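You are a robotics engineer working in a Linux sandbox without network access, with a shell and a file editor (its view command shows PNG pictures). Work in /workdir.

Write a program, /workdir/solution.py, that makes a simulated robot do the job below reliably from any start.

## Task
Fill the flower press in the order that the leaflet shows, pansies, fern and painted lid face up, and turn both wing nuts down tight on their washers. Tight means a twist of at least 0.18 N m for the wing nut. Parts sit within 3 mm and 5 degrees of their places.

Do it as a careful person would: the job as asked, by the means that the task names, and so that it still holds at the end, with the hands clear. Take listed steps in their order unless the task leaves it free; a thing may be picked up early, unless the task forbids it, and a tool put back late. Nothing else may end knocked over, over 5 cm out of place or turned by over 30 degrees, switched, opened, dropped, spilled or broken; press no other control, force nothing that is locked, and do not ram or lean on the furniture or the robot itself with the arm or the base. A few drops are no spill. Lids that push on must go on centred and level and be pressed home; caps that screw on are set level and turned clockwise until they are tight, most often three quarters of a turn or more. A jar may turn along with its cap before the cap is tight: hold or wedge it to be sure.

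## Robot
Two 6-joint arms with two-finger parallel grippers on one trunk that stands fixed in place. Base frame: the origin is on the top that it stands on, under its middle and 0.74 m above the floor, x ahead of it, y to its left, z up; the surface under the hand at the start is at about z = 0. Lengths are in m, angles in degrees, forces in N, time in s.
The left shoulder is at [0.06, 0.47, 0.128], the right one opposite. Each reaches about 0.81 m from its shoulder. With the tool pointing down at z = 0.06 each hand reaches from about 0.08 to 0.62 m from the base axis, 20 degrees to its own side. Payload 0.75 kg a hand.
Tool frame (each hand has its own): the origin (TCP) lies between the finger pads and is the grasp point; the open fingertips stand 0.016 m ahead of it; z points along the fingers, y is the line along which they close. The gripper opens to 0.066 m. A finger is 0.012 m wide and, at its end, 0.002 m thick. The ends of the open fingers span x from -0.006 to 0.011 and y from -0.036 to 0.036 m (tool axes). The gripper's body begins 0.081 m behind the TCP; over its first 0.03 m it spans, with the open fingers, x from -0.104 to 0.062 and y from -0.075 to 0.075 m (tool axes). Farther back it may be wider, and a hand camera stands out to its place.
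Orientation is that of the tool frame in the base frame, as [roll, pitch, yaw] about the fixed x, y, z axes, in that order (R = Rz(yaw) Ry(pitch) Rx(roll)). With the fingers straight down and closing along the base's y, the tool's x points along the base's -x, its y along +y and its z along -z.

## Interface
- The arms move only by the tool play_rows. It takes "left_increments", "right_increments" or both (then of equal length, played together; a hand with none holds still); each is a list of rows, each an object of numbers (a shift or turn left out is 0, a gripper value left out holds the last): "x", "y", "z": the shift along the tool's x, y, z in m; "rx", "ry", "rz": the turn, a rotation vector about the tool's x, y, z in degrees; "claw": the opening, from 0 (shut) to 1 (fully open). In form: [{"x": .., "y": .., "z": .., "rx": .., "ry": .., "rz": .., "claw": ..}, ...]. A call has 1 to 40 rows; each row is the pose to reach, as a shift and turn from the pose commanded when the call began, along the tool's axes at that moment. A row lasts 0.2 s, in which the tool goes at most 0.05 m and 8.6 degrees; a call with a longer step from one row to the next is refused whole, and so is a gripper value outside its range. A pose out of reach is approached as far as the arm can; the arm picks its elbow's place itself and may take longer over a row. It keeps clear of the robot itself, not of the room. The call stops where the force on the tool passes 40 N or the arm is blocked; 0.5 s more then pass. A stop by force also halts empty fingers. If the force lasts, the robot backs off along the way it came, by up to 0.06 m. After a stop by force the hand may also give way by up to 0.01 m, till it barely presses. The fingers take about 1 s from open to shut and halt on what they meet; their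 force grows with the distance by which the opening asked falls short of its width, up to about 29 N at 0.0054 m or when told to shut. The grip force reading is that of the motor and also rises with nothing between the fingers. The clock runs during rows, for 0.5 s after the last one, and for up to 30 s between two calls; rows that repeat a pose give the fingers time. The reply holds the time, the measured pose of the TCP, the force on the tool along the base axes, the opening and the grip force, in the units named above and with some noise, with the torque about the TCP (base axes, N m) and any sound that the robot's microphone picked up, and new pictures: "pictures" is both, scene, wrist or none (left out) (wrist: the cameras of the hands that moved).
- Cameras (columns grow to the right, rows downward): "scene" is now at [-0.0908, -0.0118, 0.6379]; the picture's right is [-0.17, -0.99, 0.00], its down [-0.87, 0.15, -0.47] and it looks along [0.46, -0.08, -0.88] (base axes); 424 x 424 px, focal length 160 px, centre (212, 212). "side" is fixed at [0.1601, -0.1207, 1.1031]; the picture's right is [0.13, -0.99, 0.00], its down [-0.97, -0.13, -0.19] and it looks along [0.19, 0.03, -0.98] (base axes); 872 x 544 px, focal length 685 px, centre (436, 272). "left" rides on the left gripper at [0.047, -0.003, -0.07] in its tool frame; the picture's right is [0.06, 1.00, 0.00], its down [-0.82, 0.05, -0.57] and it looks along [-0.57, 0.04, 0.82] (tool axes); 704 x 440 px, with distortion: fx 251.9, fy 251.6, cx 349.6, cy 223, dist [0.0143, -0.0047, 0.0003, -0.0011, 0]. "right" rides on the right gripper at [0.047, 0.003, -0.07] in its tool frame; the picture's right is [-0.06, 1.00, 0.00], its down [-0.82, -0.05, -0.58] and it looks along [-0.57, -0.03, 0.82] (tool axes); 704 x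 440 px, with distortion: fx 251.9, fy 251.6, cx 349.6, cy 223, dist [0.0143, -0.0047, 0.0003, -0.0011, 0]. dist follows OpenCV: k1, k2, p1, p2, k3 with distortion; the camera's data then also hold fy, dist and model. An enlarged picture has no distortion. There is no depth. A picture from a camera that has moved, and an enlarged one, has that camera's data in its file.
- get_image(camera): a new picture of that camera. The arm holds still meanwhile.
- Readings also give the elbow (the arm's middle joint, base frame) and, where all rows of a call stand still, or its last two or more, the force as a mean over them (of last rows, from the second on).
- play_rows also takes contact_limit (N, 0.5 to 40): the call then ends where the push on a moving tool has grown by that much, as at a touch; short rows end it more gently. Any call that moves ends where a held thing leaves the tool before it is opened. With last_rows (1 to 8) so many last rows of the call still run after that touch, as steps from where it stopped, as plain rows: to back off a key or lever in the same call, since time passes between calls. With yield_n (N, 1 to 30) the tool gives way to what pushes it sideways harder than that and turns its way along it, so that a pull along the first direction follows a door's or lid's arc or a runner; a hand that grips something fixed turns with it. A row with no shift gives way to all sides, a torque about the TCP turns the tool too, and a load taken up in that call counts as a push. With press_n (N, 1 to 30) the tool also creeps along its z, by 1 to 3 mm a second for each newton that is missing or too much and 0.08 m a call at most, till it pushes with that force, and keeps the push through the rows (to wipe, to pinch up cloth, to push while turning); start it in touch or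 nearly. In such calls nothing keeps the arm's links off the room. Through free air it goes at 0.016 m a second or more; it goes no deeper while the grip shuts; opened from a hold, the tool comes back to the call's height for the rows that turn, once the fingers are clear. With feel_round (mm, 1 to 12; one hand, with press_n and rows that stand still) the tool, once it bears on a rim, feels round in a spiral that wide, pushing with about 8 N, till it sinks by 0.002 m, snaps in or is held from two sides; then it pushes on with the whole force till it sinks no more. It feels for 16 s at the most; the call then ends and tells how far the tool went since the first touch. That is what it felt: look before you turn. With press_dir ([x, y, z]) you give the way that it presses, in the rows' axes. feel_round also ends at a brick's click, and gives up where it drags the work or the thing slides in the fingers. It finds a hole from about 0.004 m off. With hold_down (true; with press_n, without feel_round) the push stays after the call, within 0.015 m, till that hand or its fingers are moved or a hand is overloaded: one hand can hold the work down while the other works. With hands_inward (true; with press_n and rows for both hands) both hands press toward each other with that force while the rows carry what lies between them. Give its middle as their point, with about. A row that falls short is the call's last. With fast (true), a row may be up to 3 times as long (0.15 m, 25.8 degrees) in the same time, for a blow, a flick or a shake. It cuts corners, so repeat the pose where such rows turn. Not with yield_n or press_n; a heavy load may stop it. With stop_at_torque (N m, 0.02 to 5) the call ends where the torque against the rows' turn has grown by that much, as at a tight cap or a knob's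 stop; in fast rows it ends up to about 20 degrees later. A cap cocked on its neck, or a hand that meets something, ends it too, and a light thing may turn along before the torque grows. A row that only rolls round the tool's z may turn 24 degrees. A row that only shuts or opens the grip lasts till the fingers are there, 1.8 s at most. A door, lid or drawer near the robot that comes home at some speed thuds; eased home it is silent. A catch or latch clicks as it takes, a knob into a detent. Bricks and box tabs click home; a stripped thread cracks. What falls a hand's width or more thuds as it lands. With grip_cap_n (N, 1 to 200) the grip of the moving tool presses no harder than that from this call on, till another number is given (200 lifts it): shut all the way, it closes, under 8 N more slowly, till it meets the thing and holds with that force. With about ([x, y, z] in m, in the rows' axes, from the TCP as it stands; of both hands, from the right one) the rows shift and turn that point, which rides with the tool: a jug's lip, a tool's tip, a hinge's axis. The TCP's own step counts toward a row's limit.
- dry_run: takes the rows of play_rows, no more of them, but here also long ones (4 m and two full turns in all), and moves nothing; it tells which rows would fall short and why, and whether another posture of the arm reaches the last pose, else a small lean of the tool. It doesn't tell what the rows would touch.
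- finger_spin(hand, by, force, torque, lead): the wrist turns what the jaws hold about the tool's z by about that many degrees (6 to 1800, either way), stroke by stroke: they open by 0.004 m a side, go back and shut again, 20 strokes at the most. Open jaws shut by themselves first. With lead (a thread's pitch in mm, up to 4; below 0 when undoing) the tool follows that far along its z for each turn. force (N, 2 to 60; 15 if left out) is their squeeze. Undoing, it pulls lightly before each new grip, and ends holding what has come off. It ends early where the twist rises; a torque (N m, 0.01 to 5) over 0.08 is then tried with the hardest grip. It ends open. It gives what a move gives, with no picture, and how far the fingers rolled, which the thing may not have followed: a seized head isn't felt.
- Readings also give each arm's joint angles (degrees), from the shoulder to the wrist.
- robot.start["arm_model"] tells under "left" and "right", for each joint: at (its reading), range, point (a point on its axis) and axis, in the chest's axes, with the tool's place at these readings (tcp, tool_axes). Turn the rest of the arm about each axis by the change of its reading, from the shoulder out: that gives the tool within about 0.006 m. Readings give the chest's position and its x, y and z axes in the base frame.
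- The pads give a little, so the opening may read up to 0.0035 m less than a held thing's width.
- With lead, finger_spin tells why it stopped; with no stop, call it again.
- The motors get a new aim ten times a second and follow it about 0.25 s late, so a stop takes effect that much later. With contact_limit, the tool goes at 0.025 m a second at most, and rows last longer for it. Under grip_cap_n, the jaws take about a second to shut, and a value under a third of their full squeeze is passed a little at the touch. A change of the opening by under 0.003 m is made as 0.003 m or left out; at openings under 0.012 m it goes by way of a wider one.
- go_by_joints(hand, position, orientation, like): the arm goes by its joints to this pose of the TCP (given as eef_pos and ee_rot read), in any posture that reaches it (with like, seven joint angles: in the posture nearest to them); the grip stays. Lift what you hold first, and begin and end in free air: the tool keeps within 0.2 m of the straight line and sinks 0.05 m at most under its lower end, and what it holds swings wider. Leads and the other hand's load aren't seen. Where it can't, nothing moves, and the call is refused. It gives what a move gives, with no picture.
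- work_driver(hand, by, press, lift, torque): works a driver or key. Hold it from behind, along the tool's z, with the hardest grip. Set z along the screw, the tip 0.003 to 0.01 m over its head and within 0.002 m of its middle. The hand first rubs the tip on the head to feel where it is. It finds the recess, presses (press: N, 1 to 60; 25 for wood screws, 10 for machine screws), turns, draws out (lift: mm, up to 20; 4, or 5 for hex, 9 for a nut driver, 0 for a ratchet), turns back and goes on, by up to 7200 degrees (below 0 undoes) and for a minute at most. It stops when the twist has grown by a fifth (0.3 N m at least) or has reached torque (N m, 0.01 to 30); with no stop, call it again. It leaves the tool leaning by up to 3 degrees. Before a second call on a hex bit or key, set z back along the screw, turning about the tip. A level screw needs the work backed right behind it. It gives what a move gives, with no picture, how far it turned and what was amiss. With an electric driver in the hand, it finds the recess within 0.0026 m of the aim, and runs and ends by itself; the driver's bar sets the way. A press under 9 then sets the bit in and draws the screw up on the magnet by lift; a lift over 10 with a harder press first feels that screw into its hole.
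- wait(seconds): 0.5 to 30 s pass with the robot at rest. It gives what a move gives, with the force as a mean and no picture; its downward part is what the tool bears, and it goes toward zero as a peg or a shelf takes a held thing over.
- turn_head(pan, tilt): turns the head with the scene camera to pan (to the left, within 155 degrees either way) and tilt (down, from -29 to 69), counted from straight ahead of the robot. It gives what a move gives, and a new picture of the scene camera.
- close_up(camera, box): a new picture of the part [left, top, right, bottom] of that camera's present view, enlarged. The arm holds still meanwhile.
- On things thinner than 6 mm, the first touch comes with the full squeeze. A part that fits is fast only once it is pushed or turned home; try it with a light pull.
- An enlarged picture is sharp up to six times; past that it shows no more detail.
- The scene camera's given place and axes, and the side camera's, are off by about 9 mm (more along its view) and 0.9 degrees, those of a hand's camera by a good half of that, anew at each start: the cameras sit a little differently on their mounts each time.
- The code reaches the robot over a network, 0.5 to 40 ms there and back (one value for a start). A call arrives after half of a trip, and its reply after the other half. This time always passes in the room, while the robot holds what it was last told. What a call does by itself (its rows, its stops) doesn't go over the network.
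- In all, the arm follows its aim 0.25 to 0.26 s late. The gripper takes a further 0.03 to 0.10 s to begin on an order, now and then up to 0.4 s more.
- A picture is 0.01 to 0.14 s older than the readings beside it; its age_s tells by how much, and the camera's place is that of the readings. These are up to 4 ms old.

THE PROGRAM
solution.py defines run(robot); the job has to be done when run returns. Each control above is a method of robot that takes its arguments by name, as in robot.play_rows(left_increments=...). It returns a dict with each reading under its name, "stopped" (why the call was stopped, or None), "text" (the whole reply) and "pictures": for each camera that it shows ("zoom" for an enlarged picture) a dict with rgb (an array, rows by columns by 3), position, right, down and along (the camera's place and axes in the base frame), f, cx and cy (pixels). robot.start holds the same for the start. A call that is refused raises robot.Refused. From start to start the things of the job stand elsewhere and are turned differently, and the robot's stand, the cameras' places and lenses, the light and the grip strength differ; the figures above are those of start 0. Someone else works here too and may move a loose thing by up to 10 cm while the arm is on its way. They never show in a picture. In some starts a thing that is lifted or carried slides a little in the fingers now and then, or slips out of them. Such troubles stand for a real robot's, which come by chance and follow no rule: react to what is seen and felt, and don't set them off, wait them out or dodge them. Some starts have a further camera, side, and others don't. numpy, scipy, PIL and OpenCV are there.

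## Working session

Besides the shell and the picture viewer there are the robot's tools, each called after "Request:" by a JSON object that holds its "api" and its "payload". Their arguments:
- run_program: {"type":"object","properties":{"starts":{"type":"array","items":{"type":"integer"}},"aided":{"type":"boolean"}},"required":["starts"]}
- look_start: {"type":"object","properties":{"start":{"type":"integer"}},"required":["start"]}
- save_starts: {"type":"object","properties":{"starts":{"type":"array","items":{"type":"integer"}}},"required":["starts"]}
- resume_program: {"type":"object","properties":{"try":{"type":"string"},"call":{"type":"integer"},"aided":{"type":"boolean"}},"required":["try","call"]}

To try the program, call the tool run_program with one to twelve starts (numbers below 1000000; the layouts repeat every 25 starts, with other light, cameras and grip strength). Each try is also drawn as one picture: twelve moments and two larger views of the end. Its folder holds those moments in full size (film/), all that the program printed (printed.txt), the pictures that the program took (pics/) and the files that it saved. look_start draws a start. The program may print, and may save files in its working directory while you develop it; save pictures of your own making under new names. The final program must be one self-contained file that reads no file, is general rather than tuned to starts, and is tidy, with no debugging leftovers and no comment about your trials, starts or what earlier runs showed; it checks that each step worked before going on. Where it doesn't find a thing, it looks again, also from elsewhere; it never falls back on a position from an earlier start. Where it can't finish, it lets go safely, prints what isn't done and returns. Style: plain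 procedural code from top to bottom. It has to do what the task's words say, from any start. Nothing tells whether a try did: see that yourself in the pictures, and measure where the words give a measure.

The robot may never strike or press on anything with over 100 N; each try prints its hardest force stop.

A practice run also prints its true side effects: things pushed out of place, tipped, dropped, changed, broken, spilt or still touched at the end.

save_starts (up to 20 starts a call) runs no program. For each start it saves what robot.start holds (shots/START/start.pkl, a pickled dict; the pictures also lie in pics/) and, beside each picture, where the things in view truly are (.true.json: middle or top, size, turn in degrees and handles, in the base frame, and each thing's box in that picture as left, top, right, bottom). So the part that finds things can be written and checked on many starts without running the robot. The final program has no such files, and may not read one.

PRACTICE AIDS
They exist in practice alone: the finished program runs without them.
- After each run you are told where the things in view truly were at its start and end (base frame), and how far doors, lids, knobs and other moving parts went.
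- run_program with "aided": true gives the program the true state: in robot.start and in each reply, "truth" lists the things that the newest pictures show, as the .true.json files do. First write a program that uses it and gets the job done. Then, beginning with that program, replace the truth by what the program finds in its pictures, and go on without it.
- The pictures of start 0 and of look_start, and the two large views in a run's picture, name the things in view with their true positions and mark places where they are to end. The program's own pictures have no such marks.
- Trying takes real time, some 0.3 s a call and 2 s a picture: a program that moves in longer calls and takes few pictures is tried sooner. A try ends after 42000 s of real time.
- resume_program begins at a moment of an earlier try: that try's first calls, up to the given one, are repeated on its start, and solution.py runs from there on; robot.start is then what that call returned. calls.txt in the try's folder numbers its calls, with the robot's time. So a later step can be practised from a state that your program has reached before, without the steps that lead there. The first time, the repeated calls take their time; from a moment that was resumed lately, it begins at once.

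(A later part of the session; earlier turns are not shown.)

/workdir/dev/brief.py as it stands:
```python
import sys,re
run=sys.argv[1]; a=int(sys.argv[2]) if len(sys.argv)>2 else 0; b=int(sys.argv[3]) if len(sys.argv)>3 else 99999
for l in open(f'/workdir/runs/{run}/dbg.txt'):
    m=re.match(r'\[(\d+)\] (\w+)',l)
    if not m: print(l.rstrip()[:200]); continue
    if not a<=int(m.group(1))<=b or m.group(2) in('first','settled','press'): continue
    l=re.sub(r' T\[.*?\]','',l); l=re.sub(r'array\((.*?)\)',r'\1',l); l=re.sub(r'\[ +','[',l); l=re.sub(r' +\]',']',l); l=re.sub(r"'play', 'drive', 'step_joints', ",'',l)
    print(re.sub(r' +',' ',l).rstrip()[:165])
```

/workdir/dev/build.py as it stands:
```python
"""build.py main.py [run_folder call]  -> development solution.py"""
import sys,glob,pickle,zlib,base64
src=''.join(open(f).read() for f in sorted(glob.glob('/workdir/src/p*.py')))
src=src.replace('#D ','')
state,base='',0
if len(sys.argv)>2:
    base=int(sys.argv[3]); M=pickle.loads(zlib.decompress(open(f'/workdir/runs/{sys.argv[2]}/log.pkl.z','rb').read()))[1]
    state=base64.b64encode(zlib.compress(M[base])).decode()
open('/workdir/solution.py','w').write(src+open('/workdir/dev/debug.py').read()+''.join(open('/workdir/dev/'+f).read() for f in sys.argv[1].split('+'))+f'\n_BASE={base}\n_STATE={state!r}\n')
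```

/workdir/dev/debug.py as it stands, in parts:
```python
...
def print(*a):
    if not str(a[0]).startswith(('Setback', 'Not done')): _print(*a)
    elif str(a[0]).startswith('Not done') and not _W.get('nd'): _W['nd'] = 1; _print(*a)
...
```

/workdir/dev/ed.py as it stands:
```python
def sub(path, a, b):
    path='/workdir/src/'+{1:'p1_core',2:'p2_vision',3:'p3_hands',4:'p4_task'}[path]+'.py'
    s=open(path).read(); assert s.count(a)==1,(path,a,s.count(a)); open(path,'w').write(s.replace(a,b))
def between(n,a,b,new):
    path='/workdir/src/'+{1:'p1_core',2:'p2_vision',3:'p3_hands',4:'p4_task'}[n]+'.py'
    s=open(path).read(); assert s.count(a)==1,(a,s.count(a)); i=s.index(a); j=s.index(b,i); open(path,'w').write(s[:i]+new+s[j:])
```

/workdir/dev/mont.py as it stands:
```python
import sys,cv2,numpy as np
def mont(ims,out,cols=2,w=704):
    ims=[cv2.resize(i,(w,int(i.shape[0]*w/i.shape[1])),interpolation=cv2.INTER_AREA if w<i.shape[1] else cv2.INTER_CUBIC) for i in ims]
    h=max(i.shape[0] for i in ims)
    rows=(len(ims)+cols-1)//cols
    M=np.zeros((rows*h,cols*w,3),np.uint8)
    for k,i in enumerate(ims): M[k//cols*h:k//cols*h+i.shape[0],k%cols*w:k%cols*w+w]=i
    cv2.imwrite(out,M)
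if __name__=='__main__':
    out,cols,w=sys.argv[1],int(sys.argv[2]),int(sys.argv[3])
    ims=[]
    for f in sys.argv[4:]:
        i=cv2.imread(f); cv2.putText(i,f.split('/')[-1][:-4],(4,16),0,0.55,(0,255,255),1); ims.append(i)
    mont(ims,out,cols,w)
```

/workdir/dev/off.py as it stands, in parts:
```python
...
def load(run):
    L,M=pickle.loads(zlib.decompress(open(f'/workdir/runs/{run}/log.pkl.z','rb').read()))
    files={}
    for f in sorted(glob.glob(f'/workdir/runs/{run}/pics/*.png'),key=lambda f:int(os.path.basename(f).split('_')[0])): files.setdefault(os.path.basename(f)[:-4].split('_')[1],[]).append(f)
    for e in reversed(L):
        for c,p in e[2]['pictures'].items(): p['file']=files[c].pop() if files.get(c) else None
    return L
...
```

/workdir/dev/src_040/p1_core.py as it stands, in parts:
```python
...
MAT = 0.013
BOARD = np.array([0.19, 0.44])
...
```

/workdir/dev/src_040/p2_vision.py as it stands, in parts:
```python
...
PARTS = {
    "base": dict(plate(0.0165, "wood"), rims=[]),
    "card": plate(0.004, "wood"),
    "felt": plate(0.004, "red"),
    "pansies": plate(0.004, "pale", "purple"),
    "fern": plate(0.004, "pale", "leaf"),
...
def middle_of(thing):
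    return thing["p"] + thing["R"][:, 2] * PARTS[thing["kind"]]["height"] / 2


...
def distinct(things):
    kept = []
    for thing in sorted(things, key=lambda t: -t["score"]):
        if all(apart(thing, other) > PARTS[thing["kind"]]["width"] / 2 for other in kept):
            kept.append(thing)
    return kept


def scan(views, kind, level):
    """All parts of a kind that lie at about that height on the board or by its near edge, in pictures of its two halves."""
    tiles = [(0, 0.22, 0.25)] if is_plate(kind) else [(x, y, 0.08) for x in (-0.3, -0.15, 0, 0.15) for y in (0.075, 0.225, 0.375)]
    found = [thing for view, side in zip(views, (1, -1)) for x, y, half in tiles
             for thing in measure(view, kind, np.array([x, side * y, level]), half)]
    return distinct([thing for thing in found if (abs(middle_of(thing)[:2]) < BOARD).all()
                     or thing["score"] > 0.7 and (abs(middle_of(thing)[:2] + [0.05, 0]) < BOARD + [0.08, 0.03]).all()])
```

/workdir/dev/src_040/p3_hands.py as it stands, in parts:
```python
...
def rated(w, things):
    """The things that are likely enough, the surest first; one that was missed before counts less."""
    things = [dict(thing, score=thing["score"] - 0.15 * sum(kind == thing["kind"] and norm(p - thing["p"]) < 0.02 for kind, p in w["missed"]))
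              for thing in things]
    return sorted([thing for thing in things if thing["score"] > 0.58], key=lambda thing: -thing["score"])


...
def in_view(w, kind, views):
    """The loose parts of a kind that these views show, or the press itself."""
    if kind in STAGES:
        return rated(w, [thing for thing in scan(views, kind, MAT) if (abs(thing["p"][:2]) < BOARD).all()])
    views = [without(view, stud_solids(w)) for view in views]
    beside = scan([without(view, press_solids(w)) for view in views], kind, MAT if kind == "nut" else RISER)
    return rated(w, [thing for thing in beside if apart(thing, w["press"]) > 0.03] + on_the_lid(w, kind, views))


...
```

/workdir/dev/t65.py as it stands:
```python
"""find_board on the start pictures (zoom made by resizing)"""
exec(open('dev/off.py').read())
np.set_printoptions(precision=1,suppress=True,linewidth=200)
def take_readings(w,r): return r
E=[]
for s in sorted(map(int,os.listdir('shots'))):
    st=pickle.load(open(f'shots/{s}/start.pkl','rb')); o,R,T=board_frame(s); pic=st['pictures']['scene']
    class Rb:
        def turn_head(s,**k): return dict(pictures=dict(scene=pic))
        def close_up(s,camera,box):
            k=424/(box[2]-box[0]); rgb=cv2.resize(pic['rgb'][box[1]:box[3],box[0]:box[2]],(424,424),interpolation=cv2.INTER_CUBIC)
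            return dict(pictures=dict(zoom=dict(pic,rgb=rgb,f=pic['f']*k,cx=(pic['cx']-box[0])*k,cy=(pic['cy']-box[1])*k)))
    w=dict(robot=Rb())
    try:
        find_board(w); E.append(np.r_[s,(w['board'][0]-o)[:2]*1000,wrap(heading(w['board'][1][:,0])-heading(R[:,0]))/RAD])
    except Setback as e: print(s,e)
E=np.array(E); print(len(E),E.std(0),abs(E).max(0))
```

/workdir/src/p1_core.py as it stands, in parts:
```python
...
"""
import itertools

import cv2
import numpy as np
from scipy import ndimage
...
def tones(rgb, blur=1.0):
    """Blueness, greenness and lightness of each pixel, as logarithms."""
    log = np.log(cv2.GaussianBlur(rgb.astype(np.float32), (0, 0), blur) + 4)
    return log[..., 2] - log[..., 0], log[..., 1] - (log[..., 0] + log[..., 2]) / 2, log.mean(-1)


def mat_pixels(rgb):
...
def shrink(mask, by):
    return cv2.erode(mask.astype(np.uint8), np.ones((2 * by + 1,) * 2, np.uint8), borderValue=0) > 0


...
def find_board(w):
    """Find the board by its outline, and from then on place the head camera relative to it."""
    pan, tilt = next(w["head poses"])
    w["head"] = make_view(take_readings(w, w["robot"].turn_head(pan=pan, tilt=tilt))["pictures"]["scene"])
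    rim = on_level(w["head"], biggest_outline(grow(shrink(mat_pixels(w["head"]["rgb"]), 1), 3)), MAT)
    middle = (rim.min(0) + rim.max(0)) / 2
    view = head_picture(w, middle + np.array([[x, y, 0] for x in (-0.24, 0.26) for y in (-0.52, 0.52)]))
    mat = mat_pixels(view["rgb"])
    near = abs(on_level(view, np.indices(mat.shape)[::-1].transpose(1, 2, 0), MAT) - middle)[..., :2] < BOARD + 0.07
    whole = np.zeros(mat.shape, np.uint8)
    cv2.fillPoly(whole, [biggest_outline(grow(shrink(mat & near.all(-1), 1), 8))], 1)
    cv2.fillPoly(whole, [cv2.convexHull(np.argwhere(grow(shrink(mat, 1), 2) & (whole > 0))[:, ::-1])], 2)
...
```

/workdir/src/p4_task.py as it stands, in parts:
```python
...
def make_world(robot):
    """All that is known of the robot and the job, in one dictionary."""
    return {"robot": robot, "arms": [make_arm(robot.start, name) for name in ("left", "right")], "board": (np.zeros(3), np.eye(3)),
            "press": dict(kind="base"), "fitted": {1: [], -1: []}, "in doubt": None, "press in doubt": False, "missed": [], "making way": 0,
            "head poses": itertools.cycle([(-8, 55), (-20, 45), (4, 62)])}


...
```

View /workdir/pics/a1.png

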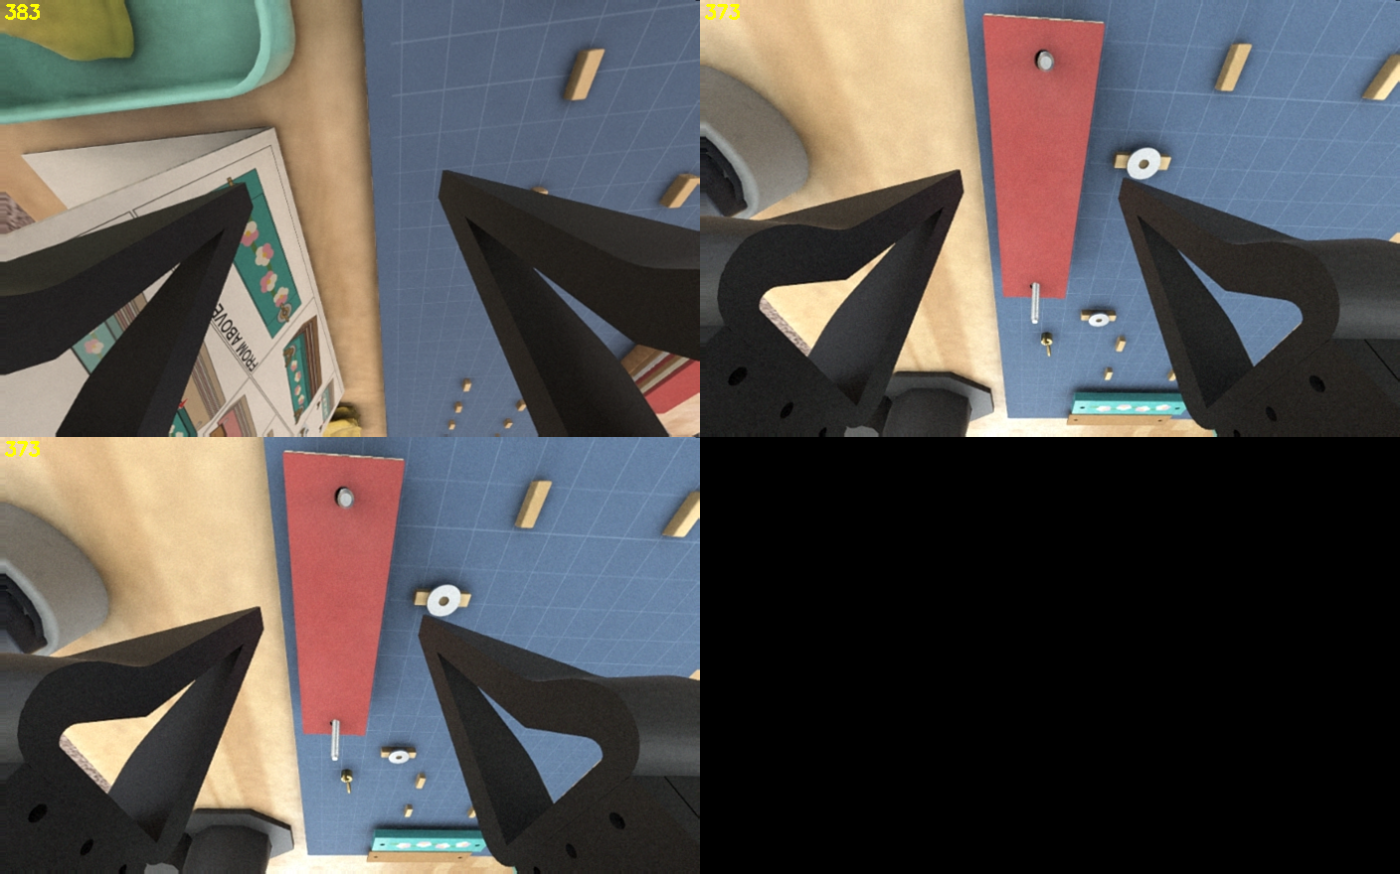

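```bash
cd /workdir && cat > /tmp/e.py <<'E'
import sys; sys.path.insert(0,'/workdir/dev')
from ed import *
sub(1,'import itertools\n\nimport cv2\n','import cv2\n')
sub(1,'''    pan, tilt = next(w["head poses"])
''','''    pan, tilt = w["head poses"].pop(0)
    w["head poses"].append((pan, tilt))
''')
sub(4,'itertools.cycle([(-8, 55), (-20, 45), (4, 62)])','[(-8, 55), (-20, 45), (4, 62)]')
sub(2,'''    return distinct([thing for thing in found if (abs(middle_of(thing)[:2]) < BOARD).all()
                     or thing["score"] > 0.7 and (abs(middle_of(thing)[:2] + [0.05, 0]) < BOARD + [0.08, 0.03]).all()])''','''    stands_out = "wood" not in PARTS[kind]["colours"]
    return distinct([thing for thing in found if (abs(middle_of(thing)[:2]) < BOARD).all()
                     or stands_out and thing["score"] > 0.7 and (abs(middle_of(thing)[:2] + [0.065, 0]) < BOARD + [0.065, 0.03]).all()])''')
sub(3,'''        return rated(w, [thing for thing in scan(views, kind, MAT) if (abs(thing["p"][:2]) < BOARD).all()])''','''        return rated(w, scan(views, kind, MAT))''')
E
python3 /tmp/e.py; python3 dev/brief.py 040_start20 305 375 | cut -c1-180;  python3 dev/brief.py 040_start25 228 270 | cut -c1-180; python3 dev/brief.py 040_start40 84 120 | cut -c1-180
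```

```text
[305] located fern [('0.96', [16.3, 238.6])]
[310] closer fern 0.98 [20.2 239.9 23.] tilt 0 roll 0 | [20.4 240. 23.] y180 t0
[315] closer fern 0.98 [20.1 240.1 23.] tilt 0 roll 0 | [20.4 240. 23.] y180 t0
[318] gripped l p[53.2 240.9 34.4] yaw-179.7 z[-0.3 0.6] gap53.4 gf11.9 F[0.6 -1.4 0.2] miss [1.1 0.9 -0.6] merit 0.0
[320] STOPPED ['move', 'travel'] stopped in row 3 (left hand): the held thing left the tool; the commanded pose is now the
[320] SETBACK the left arm was stopped: stopped in row 3 (left hand): the held thing left the tool; the commanded pose is now the measured one
[333] seated fern 0.06 -0.00 [-5.7 -0.1 0.5] [-0.1 0.1] | [31.4 243. 23.] y180 t0
[333] SETBACK the fern is not seen in its place on the press
[342] located fern [('0.95', [28.1, 241.9])]
[347] closer fern 0.98 [31.9 243.2 23.] tilt 0 roll 0 | [31.4 243. 23.] y180 t0
[352] closer fern 0.98 [32. 243.3 23.] tilt 0 roll 0 | [31.4 243. 23.] y180 t0
[355] gripped l p[64.5 243.2 34.3] yaw179.9 z[-0.3 0.3] gap53.4 gf12.3 F[2.7 -1.8 0.] miss [0.5 0.3 -0.7] merit 0.0
[359] hold 1.00 moved 1.2 [-32.5 -0.2 13.9] z [-0.3 -0.3] at [-98. 137.3 105.6] tilt [-0.5 0.2] | [-98. 137.4 109.] y-90 t0
[359] body 0.79 [-143.4 116.3 13.] 90.1 | [-145.1 116.6 50.] y-90 t0
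[359] studs 0.72 [-144.9 116.8 13.] 89.7
[362] hold 1.00 moved 0.2 [-32.5 -0.2 13.9] z [-0.3 -0.6] at [-144.2 116.7 105.7] tilt [-0.4 0.3] | [-144.1 117.6 109.] y-90 t0
[365] over l p[-144.7 148.4 108.6] yaw-89.8 z[-0.2 -0.7] gap53.4 gf12.9 F[-0.3 2. -2.1] [-144.8 115.8 95.1] 89.6
[366] dipped l p[-145. 148.9 92.3] yaw-89.8 z[-0.7 1.1] gap53.4 gf13.4 F[-5.3 13.3 -1.5] [-145.3 116.7 77.8] 89.6
[368] hold 0.99 moved 0.2 [-32.5 -0.2 13.9] z [-0.3 -0.5] at [-145.2 116.5 78.] tilt [0.2 -1.3] | [-146.1 116.6 81.] y-90 t2
[369] slid l p[-144.8 149.2 62.1] yaw-89.7 z[-0.5 -0.1] gap53.4 gf12.9 F[1. -3.4 4.] [-144.9 116.6 48.2] 89.8
[374] seated fern 0.92 0.96 [-0.4 -0.2 -0.8] [-0.1 0.] | [-145.1 116.6 48.] y-90 t0
[375] MARK next: put on layer 6 (felt) t=670 cpu=78
[230] closer felt 0.99 [20.1 -156. 23.] tilt 0 roll 0 | [19.8 -156. 23.] y180 t0
[233] gripped r p[53.7 -157.1 35.3] yaw180.0 z[-0.2 -0.4] gap53.2 gf13.6 F[-0.4 0.8 -0.1] miss [1.5 -1.1 0.3] merit 0.0
[234] STOPPED ['rise', 'lift_clear'] stopped in row 7 (right hand): the held thing left the tool; the commanded pose is now the
[234] SETBACK the right arm was stopped: stopped in row 7 (right hand): the held thing left the tool; the commanded pose is now the measured one
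[247] seated felt 0.03 0.00 [-0.1 -0.7 -1.8] [-0. -0.6] | [19.5 408. 23.] y180 t0
[247] SETBACK the felt is not seen in its place on the press
[256] located felt [('0.92', [29.7, -161.1]), ('0.91', [22.9, 409.3])]
[260] closer felt 0.99 [27. -156.8 23.] tilt 0 roll 0 | [26.8 -156. 23.] y-179 t0
[265] closer felt 0.99 [26.9 -156.7 23.] tilt 0 roll 0 | [26.8 -156. 23.] y-179 t0
[268] gripped r p[-4.7 -156.4 34.9] yaw0.7 z[0.1 -0.1] gap53.2 gf13.3 F[1.7 0.7 -0.5] miss [0.5 0.5 -0.1] merit 0.0
[84] closer nut 0.83 [-63.2 59.5 19.9] tilt 90 roll -21 | [-63.4 59.3 20.] y-18 t90
[88] gripped r p[-81. 56. 29.7] yaw-135.5 z[12.9 12.7] gap8.9 gf15.1 F[3.8 6.7 0.2] miss [0.8 2.6 0.9] merit 0.0
[89] STOPPED ['rise', 'shift_part'] stopped in row 4 (right hand): the held thing left the tool; the commanded pose is now the
[89] SETBACK the right arm was stopped: stopped in row 4 (right hand): the held thing left the tool; the commanded pose is now the measured one
[99] nuts [('0.80', [-130.4, 319.3], 0), ('0.84', [-72. , 47.4], 115)]
[103] closer nut 0.77 [-72.1 50. 19.] tilt 115 roll -2 | [-72.5 50.3 19.] y-5 t118
[108] closer nut 0.82 [-72.5 50.1 18.9] tilt 116 roll -5 | [-72.5 50.3 19.] y-5 t118
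[112] gripped r p[-74.1 41.7 29.] yaw-92.6 z[0.9 17.9] gap34.8 gf15.0 F[-1.2 0.5 -0.9] miss [-0.9 2.2 0.2] merit 0
[115] hold 0.95 moved 2.0 [14.7 0.8 10.8] z [-55.9 -2.2] at [-71.5 56.9 50.3] tilt [-4.5 -49.5] | [-72.5 48.3 46.] y-6 t118
```

```bash
cd /workdir && cat > dev/t71.py <<'E'
exec(open('dev/off.py').read())
np.set_printoptions(precision=2,suppress=True,linewidth=200)
rows={}
for s in sorted(map(int,os.listdir('shots'))):
    st=pickle.load(open(f'shots/{s}/start.pkl','rb'))
    for c in ('scene','left','right'):
        rgb=st['pictures'][c]['rgb']; m=shrink(mat_pixels(rgb),3); g=rgb.astype(np.float32).mean(-1)
        noise=np.median(abs(g-cv2.medianBlur(g,3))[m]+abs(g-cv2.GaussianBlur(g,(0,0),1))[m])
        a=np.percentile(np.hypot(*np.gradient(cv2.GaussianBlur(g,(0,0),0.5))),99.5)/np.percentile(np.hypot(*np.gradient(cv2.GaussianBlur(g,(0,0),2))),99.5)
        rows.setdefault(c,[]).append(np.r_[s,[np.median(t[m]) for t in tones(rgb)],noise,a])
for c,r in rows.items():
    r=np.array(r)
    for k,n in enumerate(('blue','green','light','noise','sharp'),1):
        o=np.argsort(r[:,k]); print(c,n,'low',[(int(r[j,0]),round(r[j,k],2).item()) for j in o[:3]],'high',[(int(r[j,0]),round(r[j,k],2).item()) for j in o[-3:]])
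E
python3 dev/t71.py
```

```text
scene blue low [(0, 0.3100000023841858), (178, 0.3100000023841858), (165, 0.3100000023841858)] high [(150, 0.5299999713897705), (152, 0.5299999713897705), (129, 0.5400000214576721)]
scene green low [(116, -0.05000000074505806), (167, -0.03999999910593033), (123, -0.03999999910593033)] high [(20, -0.009999999776482582), (171, -0.009999999776482582), (117, -0.0)]
scene light low [(110, 4.510000228881836), (114, 4.559999942779541), (177, 4.559999942779541)] high [(15, 4.980000019073486), (20, 5.019999980926514), (160, 5.039999961853027)]
scene noise low [(13, 1.2100000381469727), (140, 1.3200000524520874), (105, 1.350000023841858)] high [(122, 3.690000057220459), (112, 3.7200000286102295), (169, 4.21999979019165)]
scene sharp low [(13, 2.380000114440918), (174, 2.430000066757202), (102, 2.490000009536743)] high [(169, 3.4700000286102295), (2, 3.509999990463257), (107, 3.509999990463257)]
left blue low [(11, 0.30000001192092896), (3, 0.33000001311302185), (123, 0.33000001311302185)] high [(4, 0.5099999904632568), (145, 0.5099999904632568), (9, 0.5199999809265137)]
left green low [(6, -0.05999999865889549), (127, -0.03999999910593033), (167, -0.03999999910593033)] high [(175, 0.0), (20, 0.0), (165, 0.009999999776482582)]
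left light low [(107, 4.449999809265137), (22, 4.460000038146973), (137, 4.519999980926514)] high [(1, 5.0), (18, 5.039999961853027), (174, 5.110000133514404)]
left noise low [(9, 0.6299999952316284), (103, 0.699999988079071), (8, 0.7200000286102295)] high [(145, 2.369999885559082), (144, 2.390000104904175), (6, 2.450000047683716)]
left sharp low [(124, 1.690000057220459), (114, 1.7100000381469727), (157, 1.7300000190734863)] high [(6, 2.5899999141693115), (144, 2.619999885559082), (138, 2.6600000858306885)]
right blue low [(170, 0.25), (10, 0.25999999046325684), (3, 0.33000001311302185)] high [(168, 0.5600000023841858), (11, 0.5600000023841858), (101, 0.5799999833106995)]
right green low [(177, -0.05000000074505806), (170, -0.05000000074505806), (102, -0.03999999910593033)] high [(101, 0.0), (20, 0.009999999776482582), (11, 0.019999999552965164)]
right light low [(114, 4.570000171661377), (107, 4.599999904632568), (7, 4.610000133514404)] high [(115, 4.96999979019165), (124, 4.989999771118164), (139, 5.0)]
right noise low [(177, 0.6200000047683716), (166, 0.6800000071525574), (147, 0.6899999976158142)] high [(139, 2.359999895095825), (126, 2.380000114440918), (110, 2.450000047683716)]
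right sharp low [(11, 1.649999976158142), (153, 1.659999966621399), (5, 1.659999966621399)] high [(125, 2.5299999713897705), (13, 2.5399999618530273), (175, 2.640000104904175)]
```

```bash
cd /workdir && rm -rf dev/src_041 && cp -r src dev/src_041 && python3 dev/build.py m0.py && python3 -c "import ast;ast.parse(open('solution.py').read())" && python3 dev/t65.py 2>&1 | tail -2
```

```text
  File "<string>", line 576, in find_board
KeyError: 'head poses'
```

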